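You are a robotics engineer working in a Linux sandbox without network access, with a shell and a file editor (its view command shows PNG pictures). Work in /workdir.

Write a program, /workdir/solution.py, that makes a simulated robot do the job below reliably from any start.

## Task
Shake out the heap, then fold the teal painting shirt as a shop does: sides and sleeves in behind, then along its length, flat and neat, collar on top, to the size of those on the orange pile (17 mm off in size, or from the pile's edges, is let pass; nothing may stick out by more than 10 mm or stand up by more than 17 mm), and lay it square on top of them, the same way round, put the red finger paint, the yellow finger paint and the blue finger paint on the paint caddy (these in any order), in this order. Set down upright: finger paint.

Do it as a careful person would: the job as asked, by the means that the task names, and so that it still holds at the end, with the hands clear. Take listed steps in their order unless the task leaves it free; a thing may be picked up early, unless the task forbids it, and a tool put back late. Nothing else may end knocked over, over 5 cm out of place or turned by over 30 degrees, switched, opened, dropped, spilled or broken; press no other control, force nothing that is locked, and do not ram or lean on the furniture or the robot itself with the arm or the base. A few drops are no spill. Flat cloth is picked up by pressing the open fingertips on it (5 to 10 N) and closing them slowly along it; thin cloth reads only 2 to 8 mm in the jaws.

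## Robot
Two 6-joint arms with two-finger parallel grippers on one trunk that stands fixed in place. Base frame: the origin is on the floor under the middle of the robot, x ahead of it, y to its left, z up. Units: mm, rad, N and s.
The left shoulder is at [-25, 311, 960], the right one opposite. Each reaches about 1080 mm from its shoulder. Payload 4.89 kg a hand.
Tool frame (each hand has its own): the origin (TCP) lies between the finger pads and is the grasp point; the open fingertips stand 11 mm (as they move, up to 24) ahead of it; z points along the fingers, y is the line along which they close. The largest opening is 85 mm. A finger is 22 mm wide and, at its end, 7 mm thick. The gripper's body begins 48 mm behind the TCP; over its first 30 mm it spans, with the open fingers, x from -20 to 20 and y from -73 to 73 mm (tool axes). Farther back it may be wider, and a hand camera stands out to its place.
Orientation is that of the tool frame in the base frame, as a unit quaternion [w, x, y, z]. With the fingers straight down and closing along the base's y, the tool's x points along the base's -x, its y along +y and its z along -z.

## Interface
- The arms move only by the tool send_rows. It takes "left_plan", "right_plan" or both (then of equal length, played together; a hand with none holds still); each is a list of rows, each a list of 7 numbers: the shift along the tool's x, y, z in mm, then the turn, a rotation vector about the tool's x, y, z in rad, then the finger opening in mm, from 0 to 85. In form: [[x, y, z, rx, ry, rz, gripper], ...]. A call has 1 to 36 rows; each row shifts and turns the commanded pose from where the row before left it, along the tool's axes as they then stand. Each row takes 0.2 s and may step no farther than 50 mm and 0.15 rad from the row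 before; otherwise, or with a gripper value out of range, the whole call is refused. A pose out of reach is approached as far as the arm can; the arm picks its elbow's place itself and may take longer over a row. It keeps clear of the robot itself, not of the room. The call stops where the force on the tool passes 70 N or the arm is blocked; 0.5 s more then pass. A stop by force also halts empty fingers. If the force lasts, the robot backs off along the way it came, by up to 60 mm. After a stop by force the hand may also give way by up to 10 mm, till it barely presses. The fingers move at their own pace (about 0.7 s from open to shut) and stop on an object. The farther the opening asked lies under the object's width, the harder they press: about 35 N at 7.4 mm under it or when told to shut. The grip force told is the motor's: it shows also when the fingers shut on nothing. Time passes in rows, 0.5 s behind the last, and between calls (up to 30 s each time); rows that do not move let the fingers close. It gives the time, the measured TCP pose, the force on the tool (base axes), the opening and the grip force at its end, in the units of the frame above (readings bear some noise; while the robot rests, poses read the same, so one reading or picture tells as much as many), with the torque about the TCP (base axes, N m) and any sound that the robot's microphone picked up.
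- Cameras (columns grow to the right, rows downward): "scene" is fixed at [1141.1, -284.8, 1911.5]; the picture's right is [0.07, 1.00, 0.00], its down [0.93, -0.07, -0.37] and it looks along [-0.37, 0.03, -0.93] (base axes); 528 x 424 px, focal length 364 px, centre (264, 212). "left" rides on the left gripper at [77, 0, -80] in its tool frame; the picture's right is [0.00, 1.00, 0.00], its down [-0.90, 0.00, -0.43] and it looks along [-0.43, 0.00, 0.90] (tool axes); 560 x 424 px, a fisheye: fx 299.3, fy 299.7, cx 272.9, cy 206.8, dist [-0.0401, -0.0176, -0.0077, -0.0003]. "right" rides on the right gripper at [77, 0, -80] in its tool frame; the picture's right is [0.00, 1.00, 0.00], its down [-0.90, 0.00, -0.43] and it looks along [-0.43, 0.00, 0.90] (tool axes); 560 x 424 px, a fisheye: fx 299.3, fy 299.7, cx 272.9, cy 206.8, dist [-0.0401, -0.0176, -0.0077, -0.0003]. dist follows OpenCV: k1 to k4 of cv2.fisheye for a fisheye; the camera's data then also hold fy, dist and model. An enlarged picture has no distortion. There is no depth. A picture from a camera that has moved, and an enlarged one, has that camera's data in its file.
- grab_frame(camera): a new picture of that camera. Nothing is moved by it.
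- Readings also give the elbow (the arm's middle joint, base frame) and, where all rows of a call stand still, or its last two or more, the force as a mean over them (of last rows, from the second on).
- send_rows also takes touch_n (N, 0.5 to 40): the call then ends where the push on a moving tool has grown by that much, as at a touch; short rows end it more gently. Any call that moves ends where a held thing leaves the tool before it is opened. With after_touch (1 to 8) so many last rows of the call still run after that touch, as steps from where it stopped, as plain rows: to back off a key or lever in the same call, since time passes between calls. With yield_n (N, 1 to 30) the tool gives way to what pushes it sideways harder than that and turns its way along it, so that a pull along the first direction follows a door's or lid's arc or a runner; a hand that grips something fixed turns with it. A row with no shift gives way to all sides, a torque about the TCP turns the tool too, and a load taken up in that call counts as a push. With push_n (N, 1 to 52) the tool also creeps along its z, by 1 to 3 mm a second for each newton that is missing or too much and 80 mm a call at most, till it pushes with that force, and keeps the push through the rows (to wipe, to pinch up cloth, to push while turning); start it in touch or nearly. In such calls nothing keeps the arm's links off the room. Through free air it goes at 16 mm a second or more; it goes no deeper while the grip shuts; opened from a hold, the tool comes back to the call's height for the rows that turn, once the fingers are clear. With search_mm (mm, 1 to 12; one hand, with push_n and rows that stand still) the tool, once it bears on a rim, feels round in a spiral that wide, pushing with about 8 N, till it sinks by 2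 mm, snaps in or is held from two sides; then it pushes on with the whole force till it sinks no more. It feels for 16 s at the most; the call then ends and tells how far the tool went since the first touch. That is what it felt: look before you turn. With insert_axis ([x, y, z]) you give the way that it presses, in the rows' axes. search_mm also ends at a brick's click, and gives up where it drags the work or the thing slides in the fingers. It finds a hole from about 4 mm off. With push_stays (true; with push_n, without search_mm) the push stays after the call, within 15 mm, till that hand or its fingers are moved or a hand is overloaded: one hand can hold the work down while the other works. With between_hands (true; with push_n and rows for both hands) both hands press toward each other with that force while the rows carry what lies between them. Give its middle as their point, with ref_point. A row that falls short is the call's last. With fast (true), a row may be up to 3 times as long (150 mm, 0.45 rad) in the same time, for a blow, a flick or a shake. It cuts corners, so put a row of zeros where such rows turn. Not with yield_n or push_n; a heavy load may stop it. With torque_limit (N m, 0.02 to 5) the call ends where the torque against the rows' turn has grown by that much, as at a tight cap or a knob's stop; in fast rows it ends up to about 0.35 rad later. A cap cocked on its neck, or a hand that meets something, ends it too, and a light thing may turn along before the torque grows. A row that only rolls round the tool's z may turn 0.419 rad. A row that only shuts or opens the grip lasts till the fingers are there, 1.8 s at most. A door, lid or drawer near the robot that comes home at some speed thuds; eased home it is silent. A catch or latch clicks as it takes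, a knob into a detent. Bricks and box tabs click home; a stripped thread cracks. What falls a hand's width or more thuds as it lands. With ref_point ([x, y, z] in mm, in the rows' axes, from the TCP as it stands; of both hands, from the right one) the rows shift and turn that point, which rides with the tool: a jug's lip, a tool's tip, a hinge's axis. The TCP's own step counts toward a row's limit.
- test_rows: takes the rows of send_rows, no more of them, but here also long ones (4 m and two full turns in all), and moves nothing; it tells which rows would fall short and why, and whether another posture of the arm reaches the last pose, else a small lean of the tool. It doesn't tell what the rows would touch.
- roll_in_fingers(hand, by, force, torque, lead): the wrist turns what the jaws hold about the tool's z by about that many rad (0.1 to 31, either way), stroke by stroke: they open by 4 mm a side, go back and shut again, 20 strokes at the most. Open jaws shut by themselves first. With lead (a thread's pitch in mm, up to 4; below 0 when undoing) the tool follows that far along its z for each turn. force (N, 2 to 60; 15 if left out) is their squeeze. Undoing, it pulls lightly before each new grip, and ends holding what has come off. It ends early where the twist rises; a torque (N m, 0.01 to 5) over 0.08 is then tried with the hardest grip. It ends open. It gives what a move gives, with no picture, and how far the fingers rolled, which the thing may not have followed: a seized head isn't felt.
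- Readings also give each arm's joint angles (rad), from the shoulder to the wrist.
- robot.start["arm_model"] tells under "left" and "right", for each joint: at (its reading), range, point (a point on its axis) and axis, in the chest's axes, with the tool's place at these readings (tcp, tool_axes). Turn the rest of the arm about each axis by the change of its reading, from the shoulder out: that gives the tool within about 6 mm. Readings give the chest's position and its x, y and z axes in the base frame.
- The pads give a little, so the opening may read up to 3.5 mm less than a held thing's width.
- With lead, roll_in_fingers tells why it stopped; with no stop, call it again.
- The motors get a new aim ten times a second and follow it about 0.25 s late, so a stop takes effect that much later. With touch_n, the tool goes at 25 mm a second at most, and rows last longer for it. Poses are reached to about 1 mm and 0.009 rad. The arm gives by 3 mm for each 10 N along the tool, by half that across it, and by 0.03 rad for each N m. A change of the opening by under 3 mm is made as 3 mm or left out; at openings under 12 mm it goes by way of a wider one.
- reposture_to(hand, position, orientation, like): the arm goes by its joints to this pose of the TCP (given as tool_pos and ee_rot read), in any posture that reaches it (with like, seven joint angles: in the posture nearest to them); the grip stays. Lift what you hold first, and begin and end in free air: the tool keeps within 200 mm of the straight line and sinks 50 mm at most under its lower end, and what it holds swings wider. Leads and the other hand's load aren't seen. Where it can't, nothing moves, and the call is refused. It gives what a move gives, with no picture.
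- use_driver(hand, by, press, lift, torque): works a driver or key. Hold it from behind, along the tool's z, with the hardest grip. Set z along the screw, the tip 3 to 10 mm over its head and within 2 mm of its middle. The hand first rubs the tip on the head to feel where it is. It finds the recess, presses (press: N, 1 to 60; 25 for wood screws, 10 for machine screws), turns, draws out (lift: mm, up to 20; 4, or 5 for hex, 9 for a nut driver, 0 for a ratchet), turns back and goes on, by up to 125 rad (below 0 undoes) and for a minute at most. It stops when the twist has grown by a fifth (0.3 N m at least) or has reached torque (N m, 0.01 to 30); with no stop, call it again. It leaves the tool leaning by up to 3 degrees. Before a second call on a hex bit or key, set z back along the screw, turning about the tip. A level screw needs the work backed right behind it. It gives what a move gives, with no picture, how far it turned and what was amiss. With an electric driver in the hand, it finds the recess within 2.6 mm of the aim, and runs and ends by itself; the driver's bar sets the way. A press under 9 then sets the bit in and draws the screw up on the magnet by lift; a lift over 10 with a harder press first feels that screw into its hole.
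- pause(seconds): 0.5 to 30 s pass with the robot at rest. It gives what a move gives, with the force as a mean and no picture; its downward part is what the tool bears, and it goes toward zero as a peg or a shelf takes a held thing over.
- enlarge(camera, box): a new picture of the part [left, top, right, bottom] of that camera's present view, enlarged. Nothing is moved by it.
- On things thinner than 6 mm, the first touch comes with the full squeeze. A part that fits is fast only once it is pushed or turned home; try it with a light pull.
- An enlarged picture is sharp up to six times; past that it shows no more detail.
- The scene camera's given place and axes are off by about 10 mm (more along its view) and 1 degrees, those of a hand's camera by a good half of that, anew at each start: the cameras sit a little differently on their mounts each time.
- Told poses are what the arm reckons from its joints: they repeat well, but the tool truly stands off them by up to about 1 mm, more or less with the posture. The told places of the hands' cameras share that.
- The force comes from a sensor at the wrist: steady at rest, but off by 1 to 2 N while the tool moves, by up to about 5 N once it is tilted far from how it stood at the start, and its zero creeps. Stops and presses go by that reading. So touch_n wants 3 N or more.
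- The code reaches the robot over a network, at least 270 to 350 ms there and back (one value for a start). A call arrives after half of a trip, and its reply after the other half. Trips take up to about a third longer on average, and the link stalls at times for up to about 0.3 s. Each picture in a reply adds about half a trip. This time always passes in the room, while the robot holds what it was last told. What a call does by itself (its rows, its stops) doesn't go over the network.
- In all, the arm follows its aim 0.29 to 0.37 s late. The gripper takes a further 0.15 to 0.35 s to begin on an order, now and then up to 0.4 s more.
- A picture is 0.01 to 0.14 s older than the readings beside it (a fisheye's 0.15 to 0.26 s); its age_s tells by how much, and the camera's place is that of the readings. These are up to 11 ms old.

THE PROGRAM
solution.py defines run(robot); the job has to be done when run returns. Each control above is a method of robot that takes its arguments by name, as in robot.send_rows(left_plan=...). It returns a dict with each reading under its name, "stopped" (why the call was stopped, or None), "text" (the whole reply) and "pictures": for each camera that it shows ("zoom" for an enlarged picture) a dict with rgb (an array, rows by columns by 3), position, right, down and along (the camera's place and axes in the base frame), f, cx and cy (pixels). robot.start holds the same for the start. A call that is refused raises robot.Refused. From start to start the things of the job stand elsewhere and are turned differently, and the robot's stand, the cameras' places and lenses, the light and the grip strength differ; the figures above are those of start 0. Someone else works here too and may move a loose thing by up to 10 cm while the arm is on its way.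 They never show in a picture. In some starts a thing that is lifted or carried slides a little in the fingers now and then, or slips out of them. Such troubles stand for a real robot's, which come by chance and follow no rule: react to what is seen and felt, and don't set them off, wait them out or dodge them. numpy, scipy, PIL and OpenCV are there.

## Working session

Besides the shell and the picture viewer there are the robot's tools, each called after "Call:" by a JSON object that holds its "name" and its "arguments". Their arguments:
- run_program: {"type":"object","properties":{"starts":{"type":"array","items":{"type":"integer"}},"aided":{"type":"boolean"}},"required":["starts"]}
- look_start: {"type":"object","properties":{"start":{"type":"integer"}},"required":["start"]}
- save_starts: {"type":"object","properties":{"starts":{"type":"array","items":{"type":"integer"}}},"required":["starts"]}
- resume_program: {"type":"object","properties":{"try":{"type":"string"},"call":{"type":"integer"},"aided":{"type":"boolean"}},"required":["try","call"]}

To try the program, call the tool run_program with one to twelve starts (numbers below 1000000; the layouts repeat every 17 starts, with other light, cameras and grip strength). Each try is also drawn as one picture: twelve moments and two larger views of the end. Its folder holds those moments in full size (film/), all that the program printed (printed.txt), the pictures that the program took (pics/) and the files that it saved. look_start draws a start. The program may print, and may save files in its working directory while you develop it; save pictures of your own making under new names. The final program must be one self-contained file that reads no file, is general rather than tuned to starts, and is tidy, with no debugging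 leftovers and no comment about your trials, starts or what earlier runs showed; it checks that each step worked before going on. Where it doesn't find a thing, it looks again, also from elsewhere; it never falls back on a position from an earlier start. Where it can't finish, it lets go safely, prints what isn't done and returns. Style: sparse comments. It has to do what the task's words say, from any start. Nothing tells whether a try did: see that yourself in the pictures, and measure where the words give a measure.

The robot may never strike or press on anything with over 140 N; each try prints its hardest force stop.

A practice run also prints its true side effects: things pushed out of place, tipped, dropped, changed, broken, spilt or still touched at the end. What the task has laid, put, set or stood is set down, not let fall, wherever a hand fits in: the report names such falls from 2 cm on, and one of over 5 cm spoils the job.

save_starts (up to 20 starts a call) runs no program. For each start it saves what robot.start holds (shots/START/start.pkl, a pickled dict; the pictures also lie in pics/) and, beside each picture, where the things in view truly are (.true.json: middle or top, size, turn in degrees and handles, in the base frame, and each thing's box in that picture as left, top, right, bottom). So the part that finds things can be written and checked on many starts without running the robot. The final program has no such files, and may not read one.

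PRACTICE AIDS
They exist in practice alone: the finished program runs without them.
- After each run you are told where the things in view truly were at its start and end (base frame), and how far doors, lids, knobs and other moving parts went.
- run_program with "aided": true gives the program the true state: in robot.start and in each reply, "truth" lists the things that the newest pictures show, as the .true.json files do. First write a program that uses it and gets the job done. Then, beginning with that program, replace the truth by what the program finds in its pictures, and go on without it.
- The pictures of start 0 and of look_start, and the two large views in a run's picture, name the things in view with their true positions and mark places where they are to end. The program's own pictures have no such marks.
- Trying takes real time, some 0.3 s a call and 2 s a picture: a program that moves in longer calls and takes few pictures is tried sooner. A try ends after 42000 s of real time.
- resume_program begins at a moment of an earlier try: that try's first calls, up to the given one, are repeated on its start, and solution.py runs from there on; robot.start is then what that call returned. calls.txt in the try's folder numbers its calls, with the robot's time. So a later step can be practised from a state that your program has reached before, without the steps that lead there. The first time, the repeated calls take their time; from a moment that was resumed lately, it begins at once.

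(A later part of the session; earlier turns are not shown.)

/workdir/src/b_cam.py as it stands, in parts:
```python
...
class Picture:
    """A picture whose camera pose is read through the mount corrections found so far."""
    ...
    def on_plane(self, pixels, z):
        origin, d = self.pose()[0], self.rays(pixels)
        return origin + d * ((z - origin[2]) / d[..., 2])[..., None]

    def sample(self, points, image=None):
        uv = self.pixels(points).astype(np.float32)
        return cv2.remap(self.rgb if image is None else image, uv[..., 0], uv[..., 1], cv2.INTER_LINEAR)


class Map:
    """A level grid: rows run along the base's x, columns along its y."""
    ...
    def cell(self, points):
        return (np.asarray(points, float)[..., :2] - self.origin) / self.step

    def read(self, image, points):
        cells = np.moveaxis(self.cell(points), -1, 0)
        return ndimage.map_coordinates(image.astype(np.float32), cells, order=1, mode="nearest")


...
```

```bash
cd /workdir
for s in 34 35 36 37 38 39 40 41 42 43 45 47; do echo "## $s $(grep -E 'variant|edge ' runs/015_start$s/log.txt | tr '\n' ' ')"; grep -E 'TROUBLE|SHORT|SPARE' runs/015_start$s/log.txt | cut -c1-150; done; ls runs/015_start35
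```

```text
## 34 edge 592.0 right -132 pile [891, -36, 774] 0.1 variant 178 0 44 10 
   SPARE find_free_cuff right 4 / 7 -24 [428, -100, 898] [-0.01  0.57  0.    2.68  4.06  0.66 -0.65] 627
TROUBLE the shirt is out of reach
## 35 edge 642.0 right 99 pile [927, 201, 774] 0.3 variant 165 6 32 10 
   SPARE find_free_cuff right 4 / 7 -24 [428, -100, 898] [-0.01  0.57  0.    2.68  4.06  0.66 -0.65] 627
   SPARE find_free_cuff right 4 / 7 -24 [428, -100, 898] [-0.01  0.57  0.    2.68  4.06  0.66 -0.65] 627
   SPARE find_free_cuff right 4 / 7 -24 [428, -100, 898] [-0.01  0.57  0.    2.68  4.06  0.66 -0.65] 627
   SPARE gap fold_sides -4 3 / 23 [730, -146, 813] [949, -156, 813]
## 36 edge 591.0 right 77 pile [908, 173, 774] 5.3 variant 165 6 32 10 
   SPARE find_free_cuff right 4 / 7 -24 [428, -100, 898] [-0.01  0.57  0.    2.68  4.06  0.66 -0.65] 627
   SPARE find_free_cuff right 4 / 7 -24 [428, -100, 898] [-0.01  0.57  0.    2.68  4.06  0.66 -0.65] 627
   SHORT turn_over [[902, 60, 765], [862, -316, 762]]
TROUBLE an arm was stopped
## 37 edge 641.0 right -212 pile [902, -95, 774] -7.7 variant 178 6 44 16 
   SPARE find_free_cuff right 4 / 7 -24 [428, -100, 898] [-0.01  0.57  0.    2.68  4.06  0.66 -0.65] 627
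## 38 edge 590.0 right 81 pile [924, 182, 774] 8.2 variant 165 -6 44 10 
   SPARE find_free_cuff right 4 / 7 -24 [428, -100, 898] [-0.01  0.57  0.    2.68  4.06  0.66 -0.65] 627
   SPARE find_free_cuff right 4 / 7 -24 [428, -100, 898] [-0.01  0.57  0.    2.68  4.06  0.66 -0.65] 627
   SPARE find_free_cuff right 4 / 7 -24 [428, -100, 898] [-0.01  0.57  0.    2.68  4.06  0.66 -0.65] 627
## 39 edge 593.0 right -259 pile [838, -130, 774] 28.1 variant 165 6 32 16 
   SPARE find_free_cuff right 4 / 7 -24 [428, -100, 898] [-0.01  0.57  0.    2.68  4.06  0.66 -0.65] 627
   SPARE find_free_cuff right 4 / 7 -24 [428, -100, 898] [-0.01  0.57  0.    2.68  4.06  0.66 -0.65] 627
   SPARE find_free_cuff right 4 / 7 -24 [428, -100, 898] [-0.01  0.57  0.    2.68  4.06  0.66 -0.65] 627
TROUBLE the shirt is out of reach
## 40 edge 592.0 right -214 pile [898, -109, 774] 10.9 variant 178 6 32 10 
   SPARE find_free_cuff right 4 / 7 -24 [428, -100, 898] [-0.01  0.57  0.    2.68  4.06  0.66 -0.65] 627
   SPARE find_free_cuff right 4 / 7 -24 [428, -100, 898] [-0.01  0.57  0.    2.68  4.06  0.66 -0.65] 627
   SPARE find_free_cuff right 4 / 7 -24 [428, -100, 898] [-0.01  0.57  0.    2.68  4.06  0.66 -0.65] 627
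## 41 edge 642.0 right 92 pile [902, 206, 774] 13.5 variant 178 0 32 16 
   SPARE find_free_cuff right 4 / 7 -24 [428, -100, 898] [-0.01  0.57  0.    2.68  4.06  0.66 -0.65] 627
   SPARE find_free_cuff right 4 / 7 -24 [428, -100, 898] [-0.01  0.57  0.    2.68  4.06  0.66 -0.65] 627
   SPARE find_free_cuff right 4 / 7 -24 [428, -100, 898] [-0.01  0.57  0.    2.68  4.06  0.66 -0.65] 627
## 42 edge 592.0 right -133 pile [873, -12, 774] -11.6 variant 165 -6 32 16 
   SPARE find_free_cuff right 4 / 7 -24 [428, -100, 898] [-0.01  0.57  0.    2.68  4.06  0.66 -0.65] 627
   SPARE find_free_cuff right 4 / 7 -24 [428, -100, 898] [-0.01  0.57  0.    2.68  4.06  0.66 -0.65] 627
   SPARE find_free_cuff right 4 / 7 -24 [428, -100, 898] [-0.01  0.57  0.    2.68  4.06  0.66 -0.65] 627
TROUBLE the shirt is out of reach
## 43 edge 591.0 right -150 pile [915, -21, 774] -21.2 variant 165 -6 32 10 
   SPARE find_free_cuff right 4 / 7 -24 [428, -100, 898] [-0.01  0.57  0.    2.68  4.06  0.66 -0.65] 627
   SPARE find_free_cuff right 4 / 7 -24 [428, -100, 898] [-0.01  0.57  0.    2.68  4.06  0.66 -0.65] 627
   SPARE find_free_cuff right 4 / 7 -24 [428, -100, 898] [-0.01  0.57  0.    2.68  4.06  0.66 -0.65] 627
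## 45 
TROUBLE the orange pile was not found
## 47 edge 640.0 right 138 pile [883, 234, 774] 5.0 variant 178 -6 44 16 
   SPARE find_free_cuff right 4 / 7 -24 [428, -100, 898] [-0.01  0.57  0.    2.68  4.06  0.66 -0.65] 627
   SPARE fold_sides right 9 / 12 1 [950, -130, 848] [ 0.18  1.38  0.    0.1   1.56  1.59 -2.9 ] 1
   SPARE gap fold_sides -10 3 / 23 [724, -120, 812] [947, -130, 811]
calls.txt
film
film.png
log.txt
pics
pics.pkl
printed.txt
solution.py
```

```bash
cd /workdir && cut -c1-230 runs/015_start35/log.txt
```

```text
1 grab r1 t=None  T[781,479,742][858,499,741][914,396,741][809,568,741][956,467,742] 0.2 848
== survey
4 send r5 t=5.5 |l[704,331,1001]F[-2,-1,-1]o85.1|r[755,-194,966]F[-1,-1,0]o85.1
7 send r4 t=10.0 |l[765,307,1121]F[-1,0,-1]o85.1|r[805,-155,1083]F[0,0,-1]o85.1
10 send r5 t=14.8 |l[738,338,1013]F[0,-1,-1]o85.1|r[779,-178,977]F[0,0,0]o85.1
edge 642.0 right 99 pile [927, 201, 774] 0.3
variant 165 6 32 10
== hang_by_cuff
15 send r6 t=23.9 |l[900,439,960]F[0,-1,0]o85.1|r[552,-122,898]F[-1,-2,1]o85.1
  spots ('left', [912, 402, 742], 'az', 25, 'tilt', 0)
18 send r22 t=26.8 |l[912,402,804]F[1,-1,0]o31.9
19 send r65 t=29.2 |l[912,402,766]F[-1,-1,5]o32.5 T[781,479,742][858,499,741][915,396,741][809,568,741][956,467,742] 0.2 847
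20 send r240 t=35.1 |l[913,402,767]F[1,-3,5]o4.8 T[781,479,742][858,499,741][914,403,744][809,568,741][956,467,742] 0.2 846
21 send r357 t=42.5 |l[519,60,1334]F[0,-1,-1]o2.9 T[503,82,835][567,88,995][520,62,1311][565,82,855][470,17,1081] 0.1 1321
== take_free_cuff
== find_free_cuff
22 send r69 t=44.1 |r[552,-122,898]F[-1,-2,1]o85.1 T[502,85,835][567,85,995][520,62,1311][564,79,854][466,20,1081] 0.09 1321
23 grab r15 t=None  T[501,84,835][566,87,995][520,62,1311][563,82,854][468,18,1081] 0.09 1321
   SPARE find_free_cuff right 4 / 7 -24 [428, -100, 898] [-0.01  0.57  0.    2.68  4.06  0.66 -0.65] 627
24 send r107 t=47.0 |r[428,-100,898]F[-1,-2,0]o85.1 T[502,85,835][567,86,995][520,62,1311][565,80,854][467,20,1080] 0.1 1321
25 grab r14 t=None  T[502,85,835][567,86,995][520,62,1311][564,80,854][467,20,1080] 0.1 1321
26 send r139 t=50.9 |r[661,-58,898]F[-1,-2,0]o85.1 T[502,85,834][567,86,995][520,62,1311][564,80,854][467,20,1080] 0.09 1321
  -> find_free_cuff [517.6, 165.5, 874.0] [508.7, 89.3, 847.4]
28 send r180 t=59.1 |l[519,60,1334]F[1,-1,0]o2.9 T[539,45,834][479,19,995][520,60,1311][477,25,854][557,107,1080] 0.09 1321
== find_free_cuff
29 send r33 t=61.5 |r[552,-122,898]F[-1,-2,0]o85.1 T[540,42,834][477,23,995][520,60,1311][476,30,854][563,105,1080] 0.09 1321
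30 grab r5 t=None  T[540,42,834][477,24,995][520,60,1311][476,31,854][563,104,1081] 0.09 1321
   SPARE find_free_cuff right 4 / 7 -24 [428, -100, 898] [-0.01  0.57  0.    2.68  4.06  0.66 -0.65] 627
31 send r33 t=64.5 |r[428,-100,898]F[-1,-2,0]o85.1 T[540,42,834][477,25,995][519,60,1311][476,31,854][564,104,1080] 0.09 1321
32 grab r4 t=None  T[540,42,834][476,25,995][519,60,1311][475,31,854][564,104,1080] 0.1 1320
33 send r40 t=68.3 |r[661,-58,898]F[-1,-2,1]o85.1 T[540,42,834][477,24,995][520,60,1310][475,31,854][564,104,1080] 0.09 1320
34 grab r4 t=None  T[539,42,834][476,24,995][519,60,1310][475,31,854][564,104,1080] 0.09 1320
  -> find_free_cuff [494.5, 95.9, 874.0] [529.4, 41.4, 850.9]
35 send r101 t=75.8 |l[519,60,1334]F[0,-1,0]o2.9 T[516,89,834][573,57,995][520,60,1310][568,52,854][453,55,1080] 0.09 1321
== find_free_cuff
36 send r35 t=78.2 |r[552,-121,898]F[-1,-3,0]o85.1 T[516,89,834][572,57,994][520,60,1310][567,52,854][453,55,1080] 0.09 1321
37 grab r5 t=None  T[516,89,834][572,56,994][520,60,1310][567,52,854][453,56,1080] 0.09 1321
   SPARE find_free_cuff right 4 / 7 -24 [428, -100, 898] [-0.01  0.57  0.    2.68  4.06  0.66 -0.65] 627
38 send r36 t=81.0 |r[428,-100,897]F[-1,-3,0]o85.1 T[516,89,834][572,57,994][520,60,1310][567,51,854][453,56,1080] 0.09 1320
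39 grab r5 t=None  T[516,90,834][572,57,994][520,60,1310][567,52,853][452,56,1080] 0.09 1320
40 send r48 t=84.9 |r[662,-58,898]F[-1,-3,1]o85.1 T[516,89,834][572,57,994][520,60,1310][567,51,853][452,56,1080] 0.09 1320
41 grab r5 t=None  T[516,89,834][572,57,994][520,60,1310][567,52,853][452,56,1080] 0.09 1320
  -> find_free_cuff [563.9, 43.2, 871.0] [533.6, 97.7, 847.8]
42 send r41 t=88.1 |r[568,37,873]F[-1,-2,1]o69.9 T[516,90,834][572,57,994][520,60,1310][567,53,853][453,56,1080] 0.1 1320
43 send r51 t=91.1 |r[568,37,874]F[-1,-2,1]o3.6 T[508,85,834][566,55,993][520,60,1310][561,46,853][453,51,1080] 0.09 1320
== shake_and_spread
44 send r118 t=96.5 |l[571,119,1141]F[0,-2,0]o2.5|r[572,-291,1140]F[1,0,-1]o3.6 T[576,-260,827][577,45,803][571,120,1117][572,-304,1121][540,-81,1032] 0.19 1154
45 grab r9 t=None  T[582,-259,827][571,45,804][571,120,1117][572,-304,1121][539,-81,1032] 0.2 1155
46 send r78 t=100.0 |l[571,119,1140]F[-1,-1,0]o2.5|r[573,-290,1140]F[0,0,-1]o3.6 T[583,-258,826][570,47,803][571,121,1117][572,-304,1121][544,-80,1029] 0.19 1154
47 grab r8 t=None  T[578,-258,826][571,47,802][571,121,1117][572,-304,1121][543,-80,1029] 0.19 1153
48 send r183 t=110.2 |l[752,174,930]F[0,-1,0]o40.5|r[769,-336,930]F[1,0,0]o40.5 T[746,-254,742][739,62,750][966,111,797][963,-313,741][938,-78,746] 0.64 803
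49 send r2 t=112.3 |l[542,229,960]F[0,-1,-1]o40.5|r[573,-380,960]F[1,0,0]o40.5
== turn_over
  spots ('left', [760, 47, 744], 'az', -89, 'tilt', 0) ('right', [766, -234, 744], 'az', -269, 'tilt', 0)
51 send r3 t=115.5 |l[760,47,802]F[1,0,0]o30.4|r[766,-233,802]F[1,0,0]o30.4
52 send r25 t=117.9 |l[761,48,766]F[0,0,8]o30.8|r[766,-233,766]F[-1,-1,8]o30.8 T[746,-254,741][738,66,741][966,111,797][963,-313,741][938,-78,746] 0.64 803
53 send r19 t=119.3 |l[761,47,766]F[0,-1,6]o30.8|r[766,-233,766]F[-1,-1,8]o30.8
54 send r80 t=125.3 |l[761,47,767]F[-1,-1,7]o3.2|r[767,-233,767]F[0,0,8]o2.9 T[754,-253,741][748,64,741][966,110,797][962,-313,741][930,-78,746] 0.62 804
55 send r51 t=131.0 |l[659,62,1204]F[0,-1,-1]o3.2|r[660,-223,1204]F[1,0,0]o2.5 T[648,-244,1175][644,72,1171][640,113,862][633,-251,847][673,-69,784] 0.12 1190
56 grab r3 t=None  T[648,-244,1175][644,72,1171][640,111,862][632,-254,847][668,-69,784] 0.12 1190
57 send r61 t=141.2 |l[842,109,882]F[-1,-1,-1]o24.3|r[844,-270,880]F[1,0,0]o24.3 T[941,-242,746][939,75,747][788,125,754][770,-270,741][697,-71,742] 0.6 769
58 send r2 t=143.7 |l[541,229,960]F[1,-1,0]o24.3|r[573,-381,960]F[1,0,0]o24.3
== fold_sides
  spots ('left', [740, -180, 740], 'az', 1, 'tilt', 30) ('right', [945, -158, 740], 'az', -184, 'tilt', 10)
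60 send r3 t=149.2 |l[736,-180,805]F[-1,0,-1]o30.4|r[951,-156,804]F[1,0,0]o30.4
61 send r13 t=151.6 |l[736,-180,768]F[-1,0,5]o30.4|r[951,-156,769]F[-1,-1,10]o30.8 T[941,-242,746][940,74,747][788,125,754][770,-271,741][697,-71,742] 0.6 769
62 send r13 t=152.9 |l[737,-180,768]F[-1,1,6]o30.4|r[951,-156,769]F[-1,-1,8]o30.4 T[941,-242,746][940,75,747][788,125,754][770,-271,741][697,-71,742] 0.6 769
63 send r65 t=158.9 |l[737,-181,769]F[-3,0,8]o4.0|r[952,-157,770]F[2,0,6]o2.9 T[938,-231,756][946,62,747][786,124,754][770,-271,741][695,-83,742] 0.6 769
   SPARE gap fold_sides -4 3 / 23 [730, -146, 813] [949, -156, 813]
64 send r57 t=165.1 |l[683,63,1130]F[0,-2,0]o3.6|r[684,-297,1130]F[1,0,-1]o2.9 T[638,-268,1045][729,-259,891][682,-15,784][659,40,987][675,97,1013] 0.17 1123
65 grab r3 t=None  T[638,-268,1045][729,-259,891][683,-15,785][659,40,987][674,97,1013] 0.17 1123
66 send r58 t=174.3 |l[572,167,917]F[-1,-1,-1]o14.4|r[588,-357,928]F[1,0,-1]o13.7 T[697,-298,742][831,-284,747][684,-24,749][781,43,746][767,92,742] 0.46 782
67 send r1 t=176.1 |l[540,230,960]F[0,-2,0]o14.4|r[573,-381,960]F[1,0,-1]o13.7
== fold_onto_pile
  spots ('left', [669, -115, 740], 'az', 0, 'tilt', 10) ('right', [823, -115, 740], 'az', -180, 'tilt', 15)
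69 send r3 t=180.4 |l[674,-115,806]F[0,-1,-1]o32.5|r[818,-114,806]F[1,0,0]o31.5
70 send r14 t=182.8 |l[674,-114,769]F[0,-1,4]o32.5|r[818,-114,769]F[0,-1,5]o31.5 T[697,-298,742][831,-284,746][684,-25,749][780,42,746][766,91,742] 0.46 782
71 send r73 t=188.8 |l[675,-115,769]F[-1,-1,5]o3.6|r[818,-114,770]F[0,0,5]o2.5 T[696,-287,742][832,-278,744][684,-35,749][778,32,746][763,80,742] 0.43 781
72 send r63 t=196.3 |l[1002,272,1029]F[-2,-1,0]o2.9|r[993,127,1016]F[-1,-3,0]o2.5 T[995,305,813][967,110,798][1023,145,812][1015,234,823][1023,210,795] 0.16 1020
73 grab r3 t=None  T[996,305,813][967,109,798][1024,145,812][1015,234,822][1024,210,795] 0.16 1020
74 send r55 t=205.2 |l[540,230,960]F[1,-1,0]o18.1|r[572,-381,960]F[0,0,0]o17.7 T[981,301,747][980,106,763][1008,135,798][1006,236,789][1028,205,783] 0.34 820
76 send r3 t=210.6 |l[828,250,932]F[-2,-1,-1]o84.7
```

```bash
cd /workdir && cat > dev/pv.py <<'E'
"""Helpers to look at the pictures of dev runs."""
import pickle, sys, numpy as np, glob
from PIL import Image, ImageDraw
exec(''.join(open(f).read() for f in sorted(glob.glob('/workdir/src/[a-d]_*.py'))))
def load(run): return pickle.load(open(f'/workdir/runs/{run}/pics.pkl', 'rb'))
def pic(e): return Picture(e['data'], e['cam'], e['mounts'])
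def teal(e):
    for t in e['truth'] or []:
        if 'teal' in t['name']: return t
def top(e, centre, half, z=744, step=1.0):
    g = Map(centre, half, z, step); return pic(e).sample(g.points)[::-1, ::-1].copy(), g
def px(g, p):
    c = g.cell(p); return (g.shape[1] - 1 - c[..., 1], g.shape[0] - 1 - c[..., 0])
def label(a, t):
    i = Image.fromarray(a) if isinstance(a, np.ndarray) else a; d = ImageDraw.Draw(i); d.rectangle([0, 0, 6 * len(t) + 4, 11], fill=0); d.text((2, 0), t, fill=(255, 255, 0)); return i
def mont(ims, cols, out, scale=1.0):
    w = max(i.width for i in ims); h = max(i.height for i in ims); M = Image.new('RGB', (w * cols, h * -(-len(ims) // cols)))
    for k, i in enumerate(ims): M.paste(i, (k % cols * w, k // cols * h))
    M.resize((int(M.width * scale), int(M.height * scale)), Image.LANCZOS).save(out)
def runs(n): return sorted((d.split('/')[-1] for d in glob.glob(f'/workdir/runs/{n:03d}_*')), key=lambda s: int(s.split('start')[1].split('_')[0]))
E
cat > dev/stages.py <<'E'
exec(open('/workdir/dev/pv.py').read())
n = int(sys.argv[1]); tags = sys.argv[2].split(','); sel = sys.argv[3].split(',') if len(sys.argv) > 3 else None
ims = []
for tag in tags:
    for r in runs(n):
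        s = r.split('start')[1]
        if sel and s not in sel: continue
        es = [e for e in load(r) if e['tag'] == tag and e['zoom']]
        if not es: continue
        e = es[0]; c = pic(e).on_plane([e['data']['rgb'].shape[1] / 2, e['data']['rgb'].shape[0] / 2], 744)
        a, g = top(e, c, [250, 310] if tag != 'end' else [190, 190], 744 if tag != 'end' else 785, 1.0 if tag != 'end' else 0.8); im = label(a, f'{s} {tag}'); d = ImageDraw.Draw(im); T = teal(e)
        if T:
            for k, p in enumerate(T['own_corners'] + [T['neck']]):
                x, y = px(g, np.array(p)); d.ellipse([x - 3, y - 3, x + 3, y + 3], fill='red'); d.text((x + 4, y), '0123n'[k], fill='white')
        ims.append(im)
mont(ims, 4, '/workdir/pics/st.png', float(sys.argv[4]) if len(sys.argv) > 4 else 0.7)
E
python3 dev/stages.py 15 turn_over
```

```text
(no output)
```

View /workdir/pics/st.png

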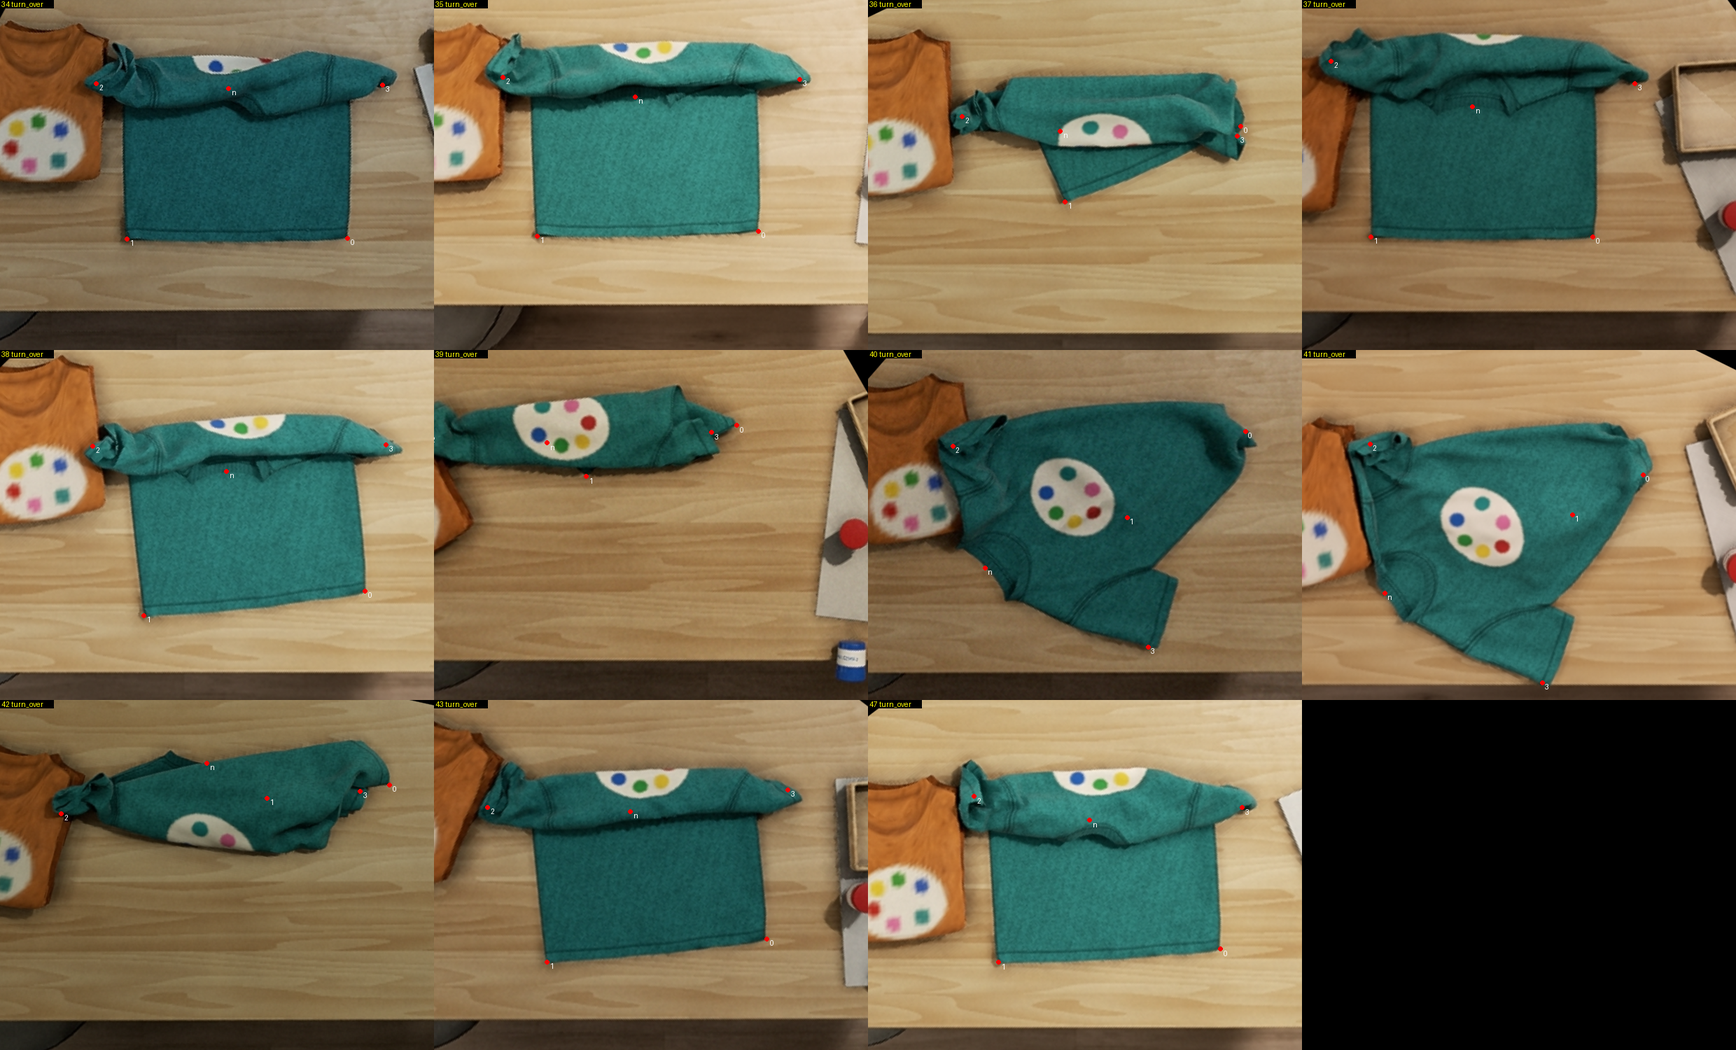

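```bash
cd /workdir && python3 dev/stages.py 15 fold_sides,fold_onto_pile 34,35,37,38,43,47 0.7
```

```text
(no output)
```

View /workdir/pics/st.png

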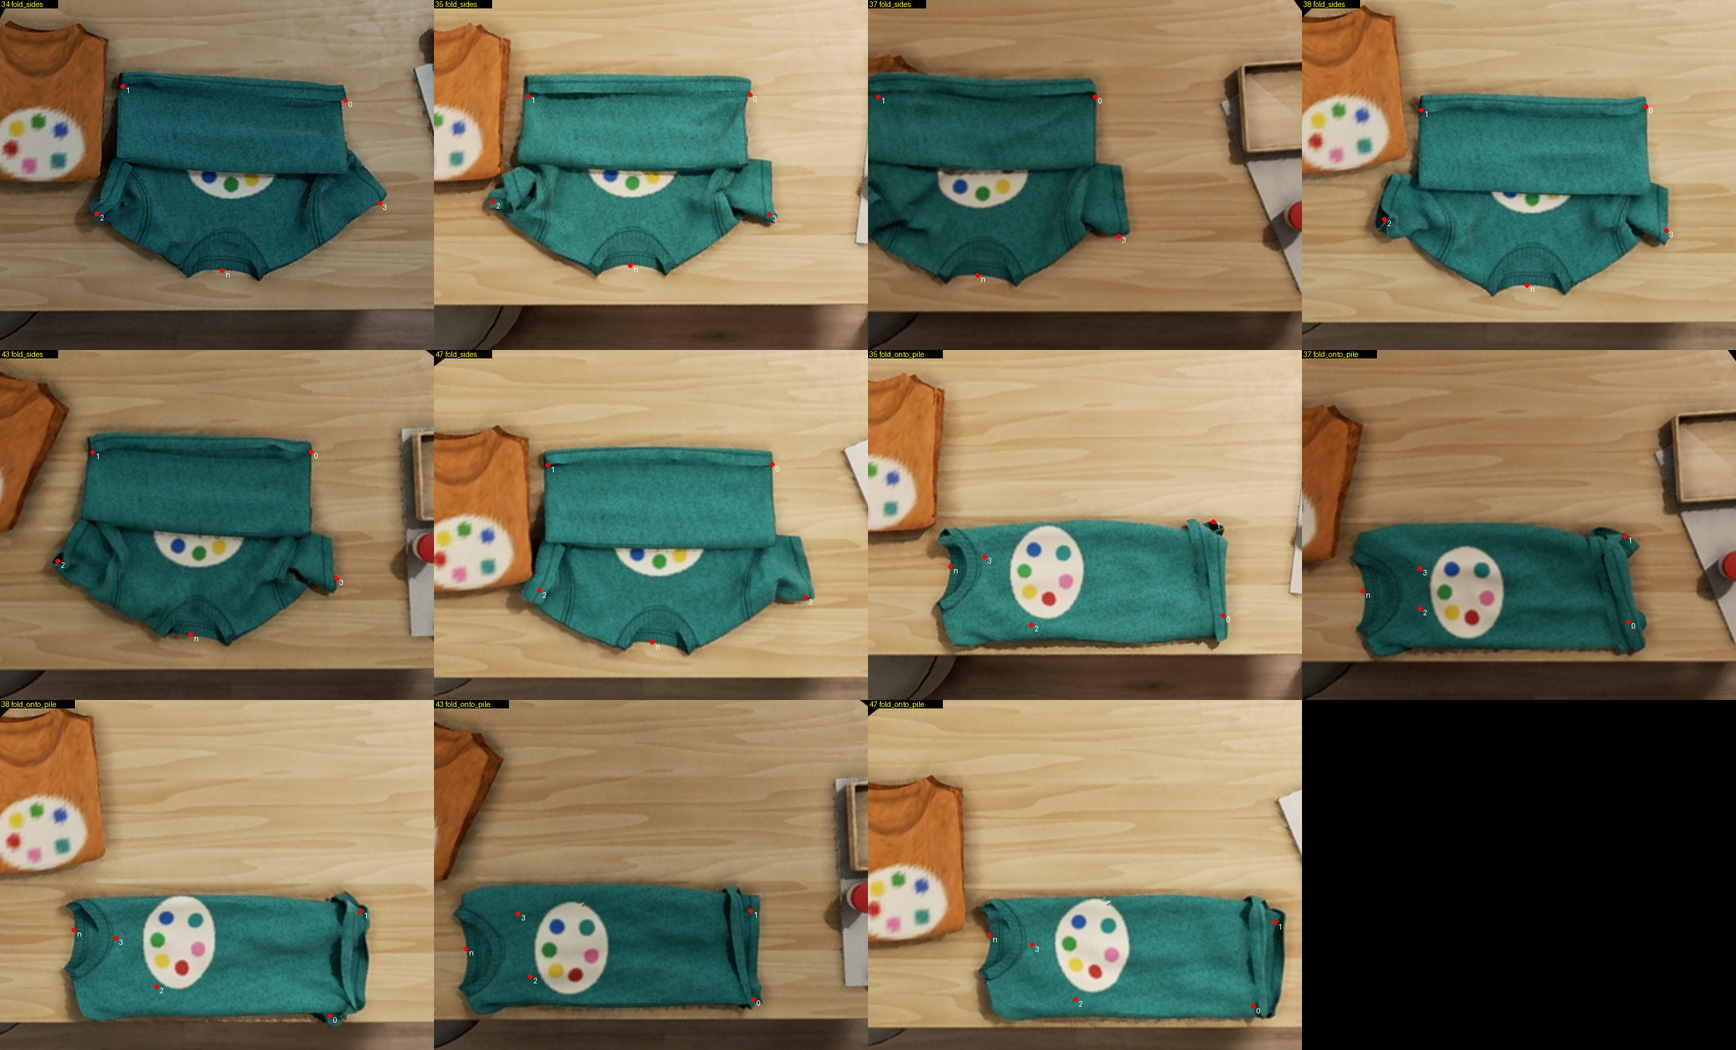

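```bash
cd /workdir && cat > /tmp/v.py <<'E'
exec(open('/workdir/dev/pv.py').read())
ims=[]; ims2=[]
for r in runs(15):
    s=r.split('start')[1]
    if s not in '35 37 38 43 47'.split(): continue
    for e in load(r):
        if e['tag']=='end':
            (ims if e['zoom'] else ims2).append(label(Image.fromarray(e['data']['rgb']).resize((420,330)), s))
mont(ims+ims2,5,'/workdir/pics/st.png',0.85)
E
python3 /tmp/v.py; for s in 37 38 43 47; do echo "## $s"; sed -n '/== fold_sides/,$p' runs/015_start$s/log.txt | grep -v -E 'grab|SPARE' | sed 's/ r[0-9]* t=[0-9.]*//' | cut -c1-175; done
```

```text
## 37
== fold_sides
  spots ('left', [720, -374, 740], 'az', -15, 'tilt', 45) ('right', [949, -374, 740], 'az', -200, 'tilt', 10)
47 send |l[710,-372,804]F[1,0,0]o30.1|r[954,-377,804]F[0,0,0]o29.4
48 send |l[711,-373,766]F[0,1,4]o30.4|r[954,-377,768]F[0,-1,7]o30.1 T[946,-441,760][948,-136,795][750,-105,762][749,-480,742][693,-278,742] 0.6 804
49 send |l[710,-373,766]F[0,1,6]o30.4|r[954,-377,768]F[0,0,7]o30.1
50 send |l[711,-373,767]F[0,2,6]o2.8|r[954,-377,769]F[0,0,8]o3.7 T[949,-427,763][955,-146,796][747,-108,768][751,-479,741][687,-290,742] 0.61 806
51 send |l[676,-238,1130]F[0,0,0]o2.8|r[683,-603,1131]F[0,1,0]o3.1 T[648,-590,1063][742,-548,874][697,-293,803][668,-290,977][679,-204,1032] 0.15 1122
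53 send |l[573,-142,918]F[0,1,0]o13.9|r[586,-668,929]F[0,-1,0]o13.9 T[698,-588,741][820,-583,742][717,-290,751][774,-290,766][742,-208,742] 0.48 784
54 send |l[540,-83,961]F[1,0,0]o13.9|r[570,-693,961]F[0,0,0]o13.9
== fold_onto_pile
  spots ('left', [674, -417, 740], 'az', -20, 'tilt', 45) ('right', [822, -417, 740], 'az', -205, 'tilt', 0)
56 send |l[665,-414,807]F[0,0,1]o44.0|r[821,-418,806]F[0,0,1]o44.0
57 send |l[665,-414,767]F[1,1,2]o44.0|r[821,-418,767]F[0,-1,2]o44.0 T[698,-588,741][821,-582,742][717,-290,751][774,-291,766][741,-208,742] 0.48 783
58 send |l[665,-414,767]F[1,0,5]o44.0|r[821,-418,766]F[0,0,5]o44.3
59 send |l[665,-413,768]F[0,1,7]o6.5|r[822,-418,768]F[0,1,8]o4.0 T[700,-577,741][825,-569,742][716,-303,751][773,-307,766][740,-225,742] 0.43 783
60 send |l[1012,-32,1022]F[0,0,0]o1.9|r[998,-186,1029]F[0,0,-1]o3.1 T[1027,5,826][1012,-236,822][1037,-114,864][1060,-59,838][1059,-92,817] 0.15 1019
62 send |l[540,-82,961]F[1,1,0]o18.0|r[570,-693,961]F[0,0,0]o18.0 T[983,-9,747][948,-230,742][948,-95,795][994,-37,795][1004,-86,784] 0.34 822
64 send |l[824,-19,933]F[1,0,0]o85.2
## 38
== fold_sides
  spots ('left', [690, -212, 740], 'az', 2, 'tilt', 25) ('right', [888, -188, 740], 'az', -188, 'tilt', 0)
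61 send |l[688,-212,805]F[0,0,-2]o30.5|r[889,-187,802]F[0,0,1]o29.5
62 send |l[688,-212,768]F[1,0,2]o30.5|r[889,-186,767]F[-2,0,10]o30.0 T[900,-261,749][894,57,751][739,110,753][722,-294,742][644,-94,742] 0.62 776
63 send |l[688,-212,768]F[1,0,3]o30.8|r[889,-186,767]F[-2,0,10]o30.0
64 send |l[688,-212,768]F[0,2,4]o2.8|r[889,-187,767]F[0,0,10]o3.5 T[875,-244,752][903,46,751][742,114,753][721,-295,742][644,-103,742] 0.61 776
65 send |l[630,95,1131]F[0,-1,0]o2.8|r[633,-277,1130]F[0,1,0]o3.2 T[586,-240,1105][687,-269,879][645,4,779][607,58,998][613,118,997] 0.17 1119
67 send |l[520,166,918]F[0,0,-2]o13.5|r[536,-364,928]F[1,0,1]o14.0 T[600,-244,759][749,-288,742][642,4,746][711,62,750][723,122,742] 0.48 781
68 send |l[488,210,960]F[0,1,0]o13.5|r[520,-398,960]F[0,0,1]o14.0
== fold_onto_pile
  spots ('left', [608, -90, 740], 'az', 0, 'tilt', 10) ('right', [761, -90, 740], 'az', -180, 'tilt', 15)
70 send |l[613,-91,807]F[0,0,-1]o43.5|r[756,-89,807]F[0,0,1]o44.0
71 send |l[613,-91,768]F[0,0,1]o43.5|r[756,-89,768]F[0,0,3]o44.0 T[599,-240,758][749,-287,742][642,4,746][711,60,750][722,120,742] 0.49 780
72 send |l[614,-91,767]F[0,1,4]o44.0|r[756,-89,767]F[0,0,5]o44.0 T[599,-240,758][749,-287,742][642,3,746][711,60,750][723,120,742] 0.49 780
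73 send |l[614,-91,768]F[0,-1,7]o6.8|r[757,-89,769]F[0,1,9]o6.5 T[598,-226,759][755,-268,742][645,-11,746][715,42,751][727,100,742] 0.45 780
74 send |l[990,264,1029]F[0,0,-3]o6.0|r[1000,119,1017]F[-1,0,1]o5.2 T[1007,259,837][1034,146,805][1002,203,885][1040,191,855][1057,146,829] 0.12 1027
76 send |l[489,210,961]F[-1,0,0]o17.5|r[519,-399,960]F[0,0,1]o18.0 T[956,260,784][1009,141,786][940,198,803][984,193,792][1017,149,783] 0.28 823
78 send |l[826,232,932]F[1,1,-3]o85.2
## 43
== fold_sides
  spots ('left', [671, -422, 740], 'az', -19, 'tilt', 50) ('right', [899, -419, 740], 'az', -204, 'tilt', 0)
59 send |l[659,-418,801]F[-1,0,-2]o29.9|r[900,-419,802]F[1,-1,0]o29.6
60 send |l[659,-418,765]F[-2,0,5]o29.9|r[900,-419,767]F[-1,-1,9]o29.9 T[901,-492,752][903,-182,751][746,-131,753][721,-529,744][641,-322,751] 0.62 772
61 send |l[659,-418,765]F[-1,0,5]o29.9|r[900,-419,767]F[-1,-1,8]o29.9
62 send |l[660,-418,766]F[-1,1,6]o3.6|r[900,-419,768]F[0,1,7]o3.6 T[898,-484,749][911,-191,750][746,-131,753][722,-530,743][639,-328,746] 0.61 772
63 send |l[631,-135,1130]F[-1,-1,-1]o3.1|r[633,-508,1130]F[1,0,0]o2.3 T[575,-504,1085][663,-501,874][644,-182,790][586,-177,976][636,-95,1033] 0.18 1123
65 send |l[522,-64,917]F[0,0,-1]o14.0|r[537,-594,928]F[1,0,-1]o14.3 T[620,-505,742][746,-501,742][652,-186,749][742,-169,746][692,-94,742] 0.49 779
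66 send |l[489,-20,959]F[0,0,0]o14.0|r[520,-629,960]F[1,-1,0]o14.3
== fold_onto_pile
  spots ('left', [617, -303, 740], 'az', 0, 'tilt', 15) ('right', [773, -303, 740], 'az', -195, 'tilt', 15)
68 send |l[620,-303,806]F[0,0,-1]o32.0|r[769,-301,807]F[0,-2,0]o32.5
69 send |l[621,-303,769]F[-1,1,4]o32.5|r[769,-301,769]F[0,-1,4]o32.8 T[620,-505,743][746,-500,742][652,-186,749][742,-170,746][692,-95,742] 0.5 779
70 send |l[621,-303,768]F[-1,1,5]o32.5|r[769,-301,769]F[-1,-1,6]o32.8
71 send |l[621,-303,769]F[-1,1,6]o2.3|r[769,-302,770]F[0,0,9]o4.4 T[617,-494,743][747,-484,742][653,-192,749][743,-178,746][694,-105,742] 0.47 778
72 send |l[1034,11,1020]F[-1,0,-1]o2.3|r[989,-129,1027]F[1,3,-2]o3.6 T[1026,59,798][1008,-120,795][1026,-47,868][1043,10,818][1044,-93,806] 0.16 1018
74 send |l[490,-20,959]F[0,0,0]o18.5|r[519,-629,960]F[1,0,-1]o18.5 T[1013,36,757][995,-118,792][965,-16,795][1034,23,791][1013,-77,793] 0.32 817
76 send |l[830,50,930]F[-1,0,-1]o85.3
## 47
== fold_sides
  spots ('left', [729, -154, 740], 'az', -4, 'tilt', 15) ('right', [945, -130, 740], 'az', -184, 'tilt', 5)
46 send |l[732,-152,801]F[0,0,0]o30.4|r[950,-128,802]F[0,0,0]o30.1
47 send |l[732,-153,766]F[-1,0,8]o30.7|r[950,-127,767]F[-2,-1,8]o30.1 T[943,-205,750][944,114,756][765,126,769][756,-255,741][691,-35,742] 0.63 777
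48 send |l[732,-153,766]F[-1,0,8]o30.7|r[950,-127,767]F[-2,-1,8]o30.1
49 send |l[733,-152,767]F[1,2,8]o4.5|r[950,-127,768]F[0,0,8]o3.2 T[929,-187,753][957,104,756][765,126,769][756,-255,741][689,-45,742] 0.63 778
50 send |l[681,79,1127]F[-1,0,-1]o3.5|r[682,-295,1130]F[0,1,0]o2.9 T[632,-267,1086][741,-285,880][682,-14,777][654,45,994][674,107,995] 0.16 1117
52 send |l[571,198,914]F[-1,0,-1]o13.6|r[586,-329,927]F[0,0,0]o13.6 T[671,-274,742][791,-305,742][681,-20,747][759,42,746][773,103,744] 0.49 774
53 send |l[538,268,957]F[0,1,-1]o13.6|r[570,-342,960]F[0,0,0]o13.6
== fold_onto_pile
  spots ('left', [669, -108, 740], 'az', 0, 'tilt', 30) ('right', [812, -108, 740], 'az', -180, 'tilt', 0)
55 send |l[665,-107,804]F[0,1,-1]o44.8|r[810,-108,805]F[0,0,0]o43.5
56 send |l[665,-108,767]F[-1,1,6]o44.8|r[811,-107,767]F[0,0,3]o43.5 T[670,-274,742][791,-305,742][681,-21,747][758,41,747][772,102,744] 0.49 774
57 send |l[665,-108,767]F[0,2,6]o44.8|r[811,-107,766]F[0,0,5]o44.0
58 send |l[665,-108,769]F[2,0,7]o3.5|r[812,-107,769]F[0,1,9]o8.0 T[671,-260,742][792,-291,742][682,-34,748][761,26,747][775,85,745] 0.45 771
59 send |l[968,314,1027]F[-1,0,0]o3.2|r[967,166,1017]F[1,1,3]o4.5 T[959,369,823][992,171,803][986,280,882][986,290,829][1011,188,828] 0.13 1023
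61 send |l[540,268,958]F[0,1,0]o17.9|r[569,-343,960]F[0,0,0]o18.4 T[944,344,742][984,175,790][919,274,793][955,302,786][982,198,790] 0.3 823
63 send |l[783,280,928]F[0,1,0]o85.1
```

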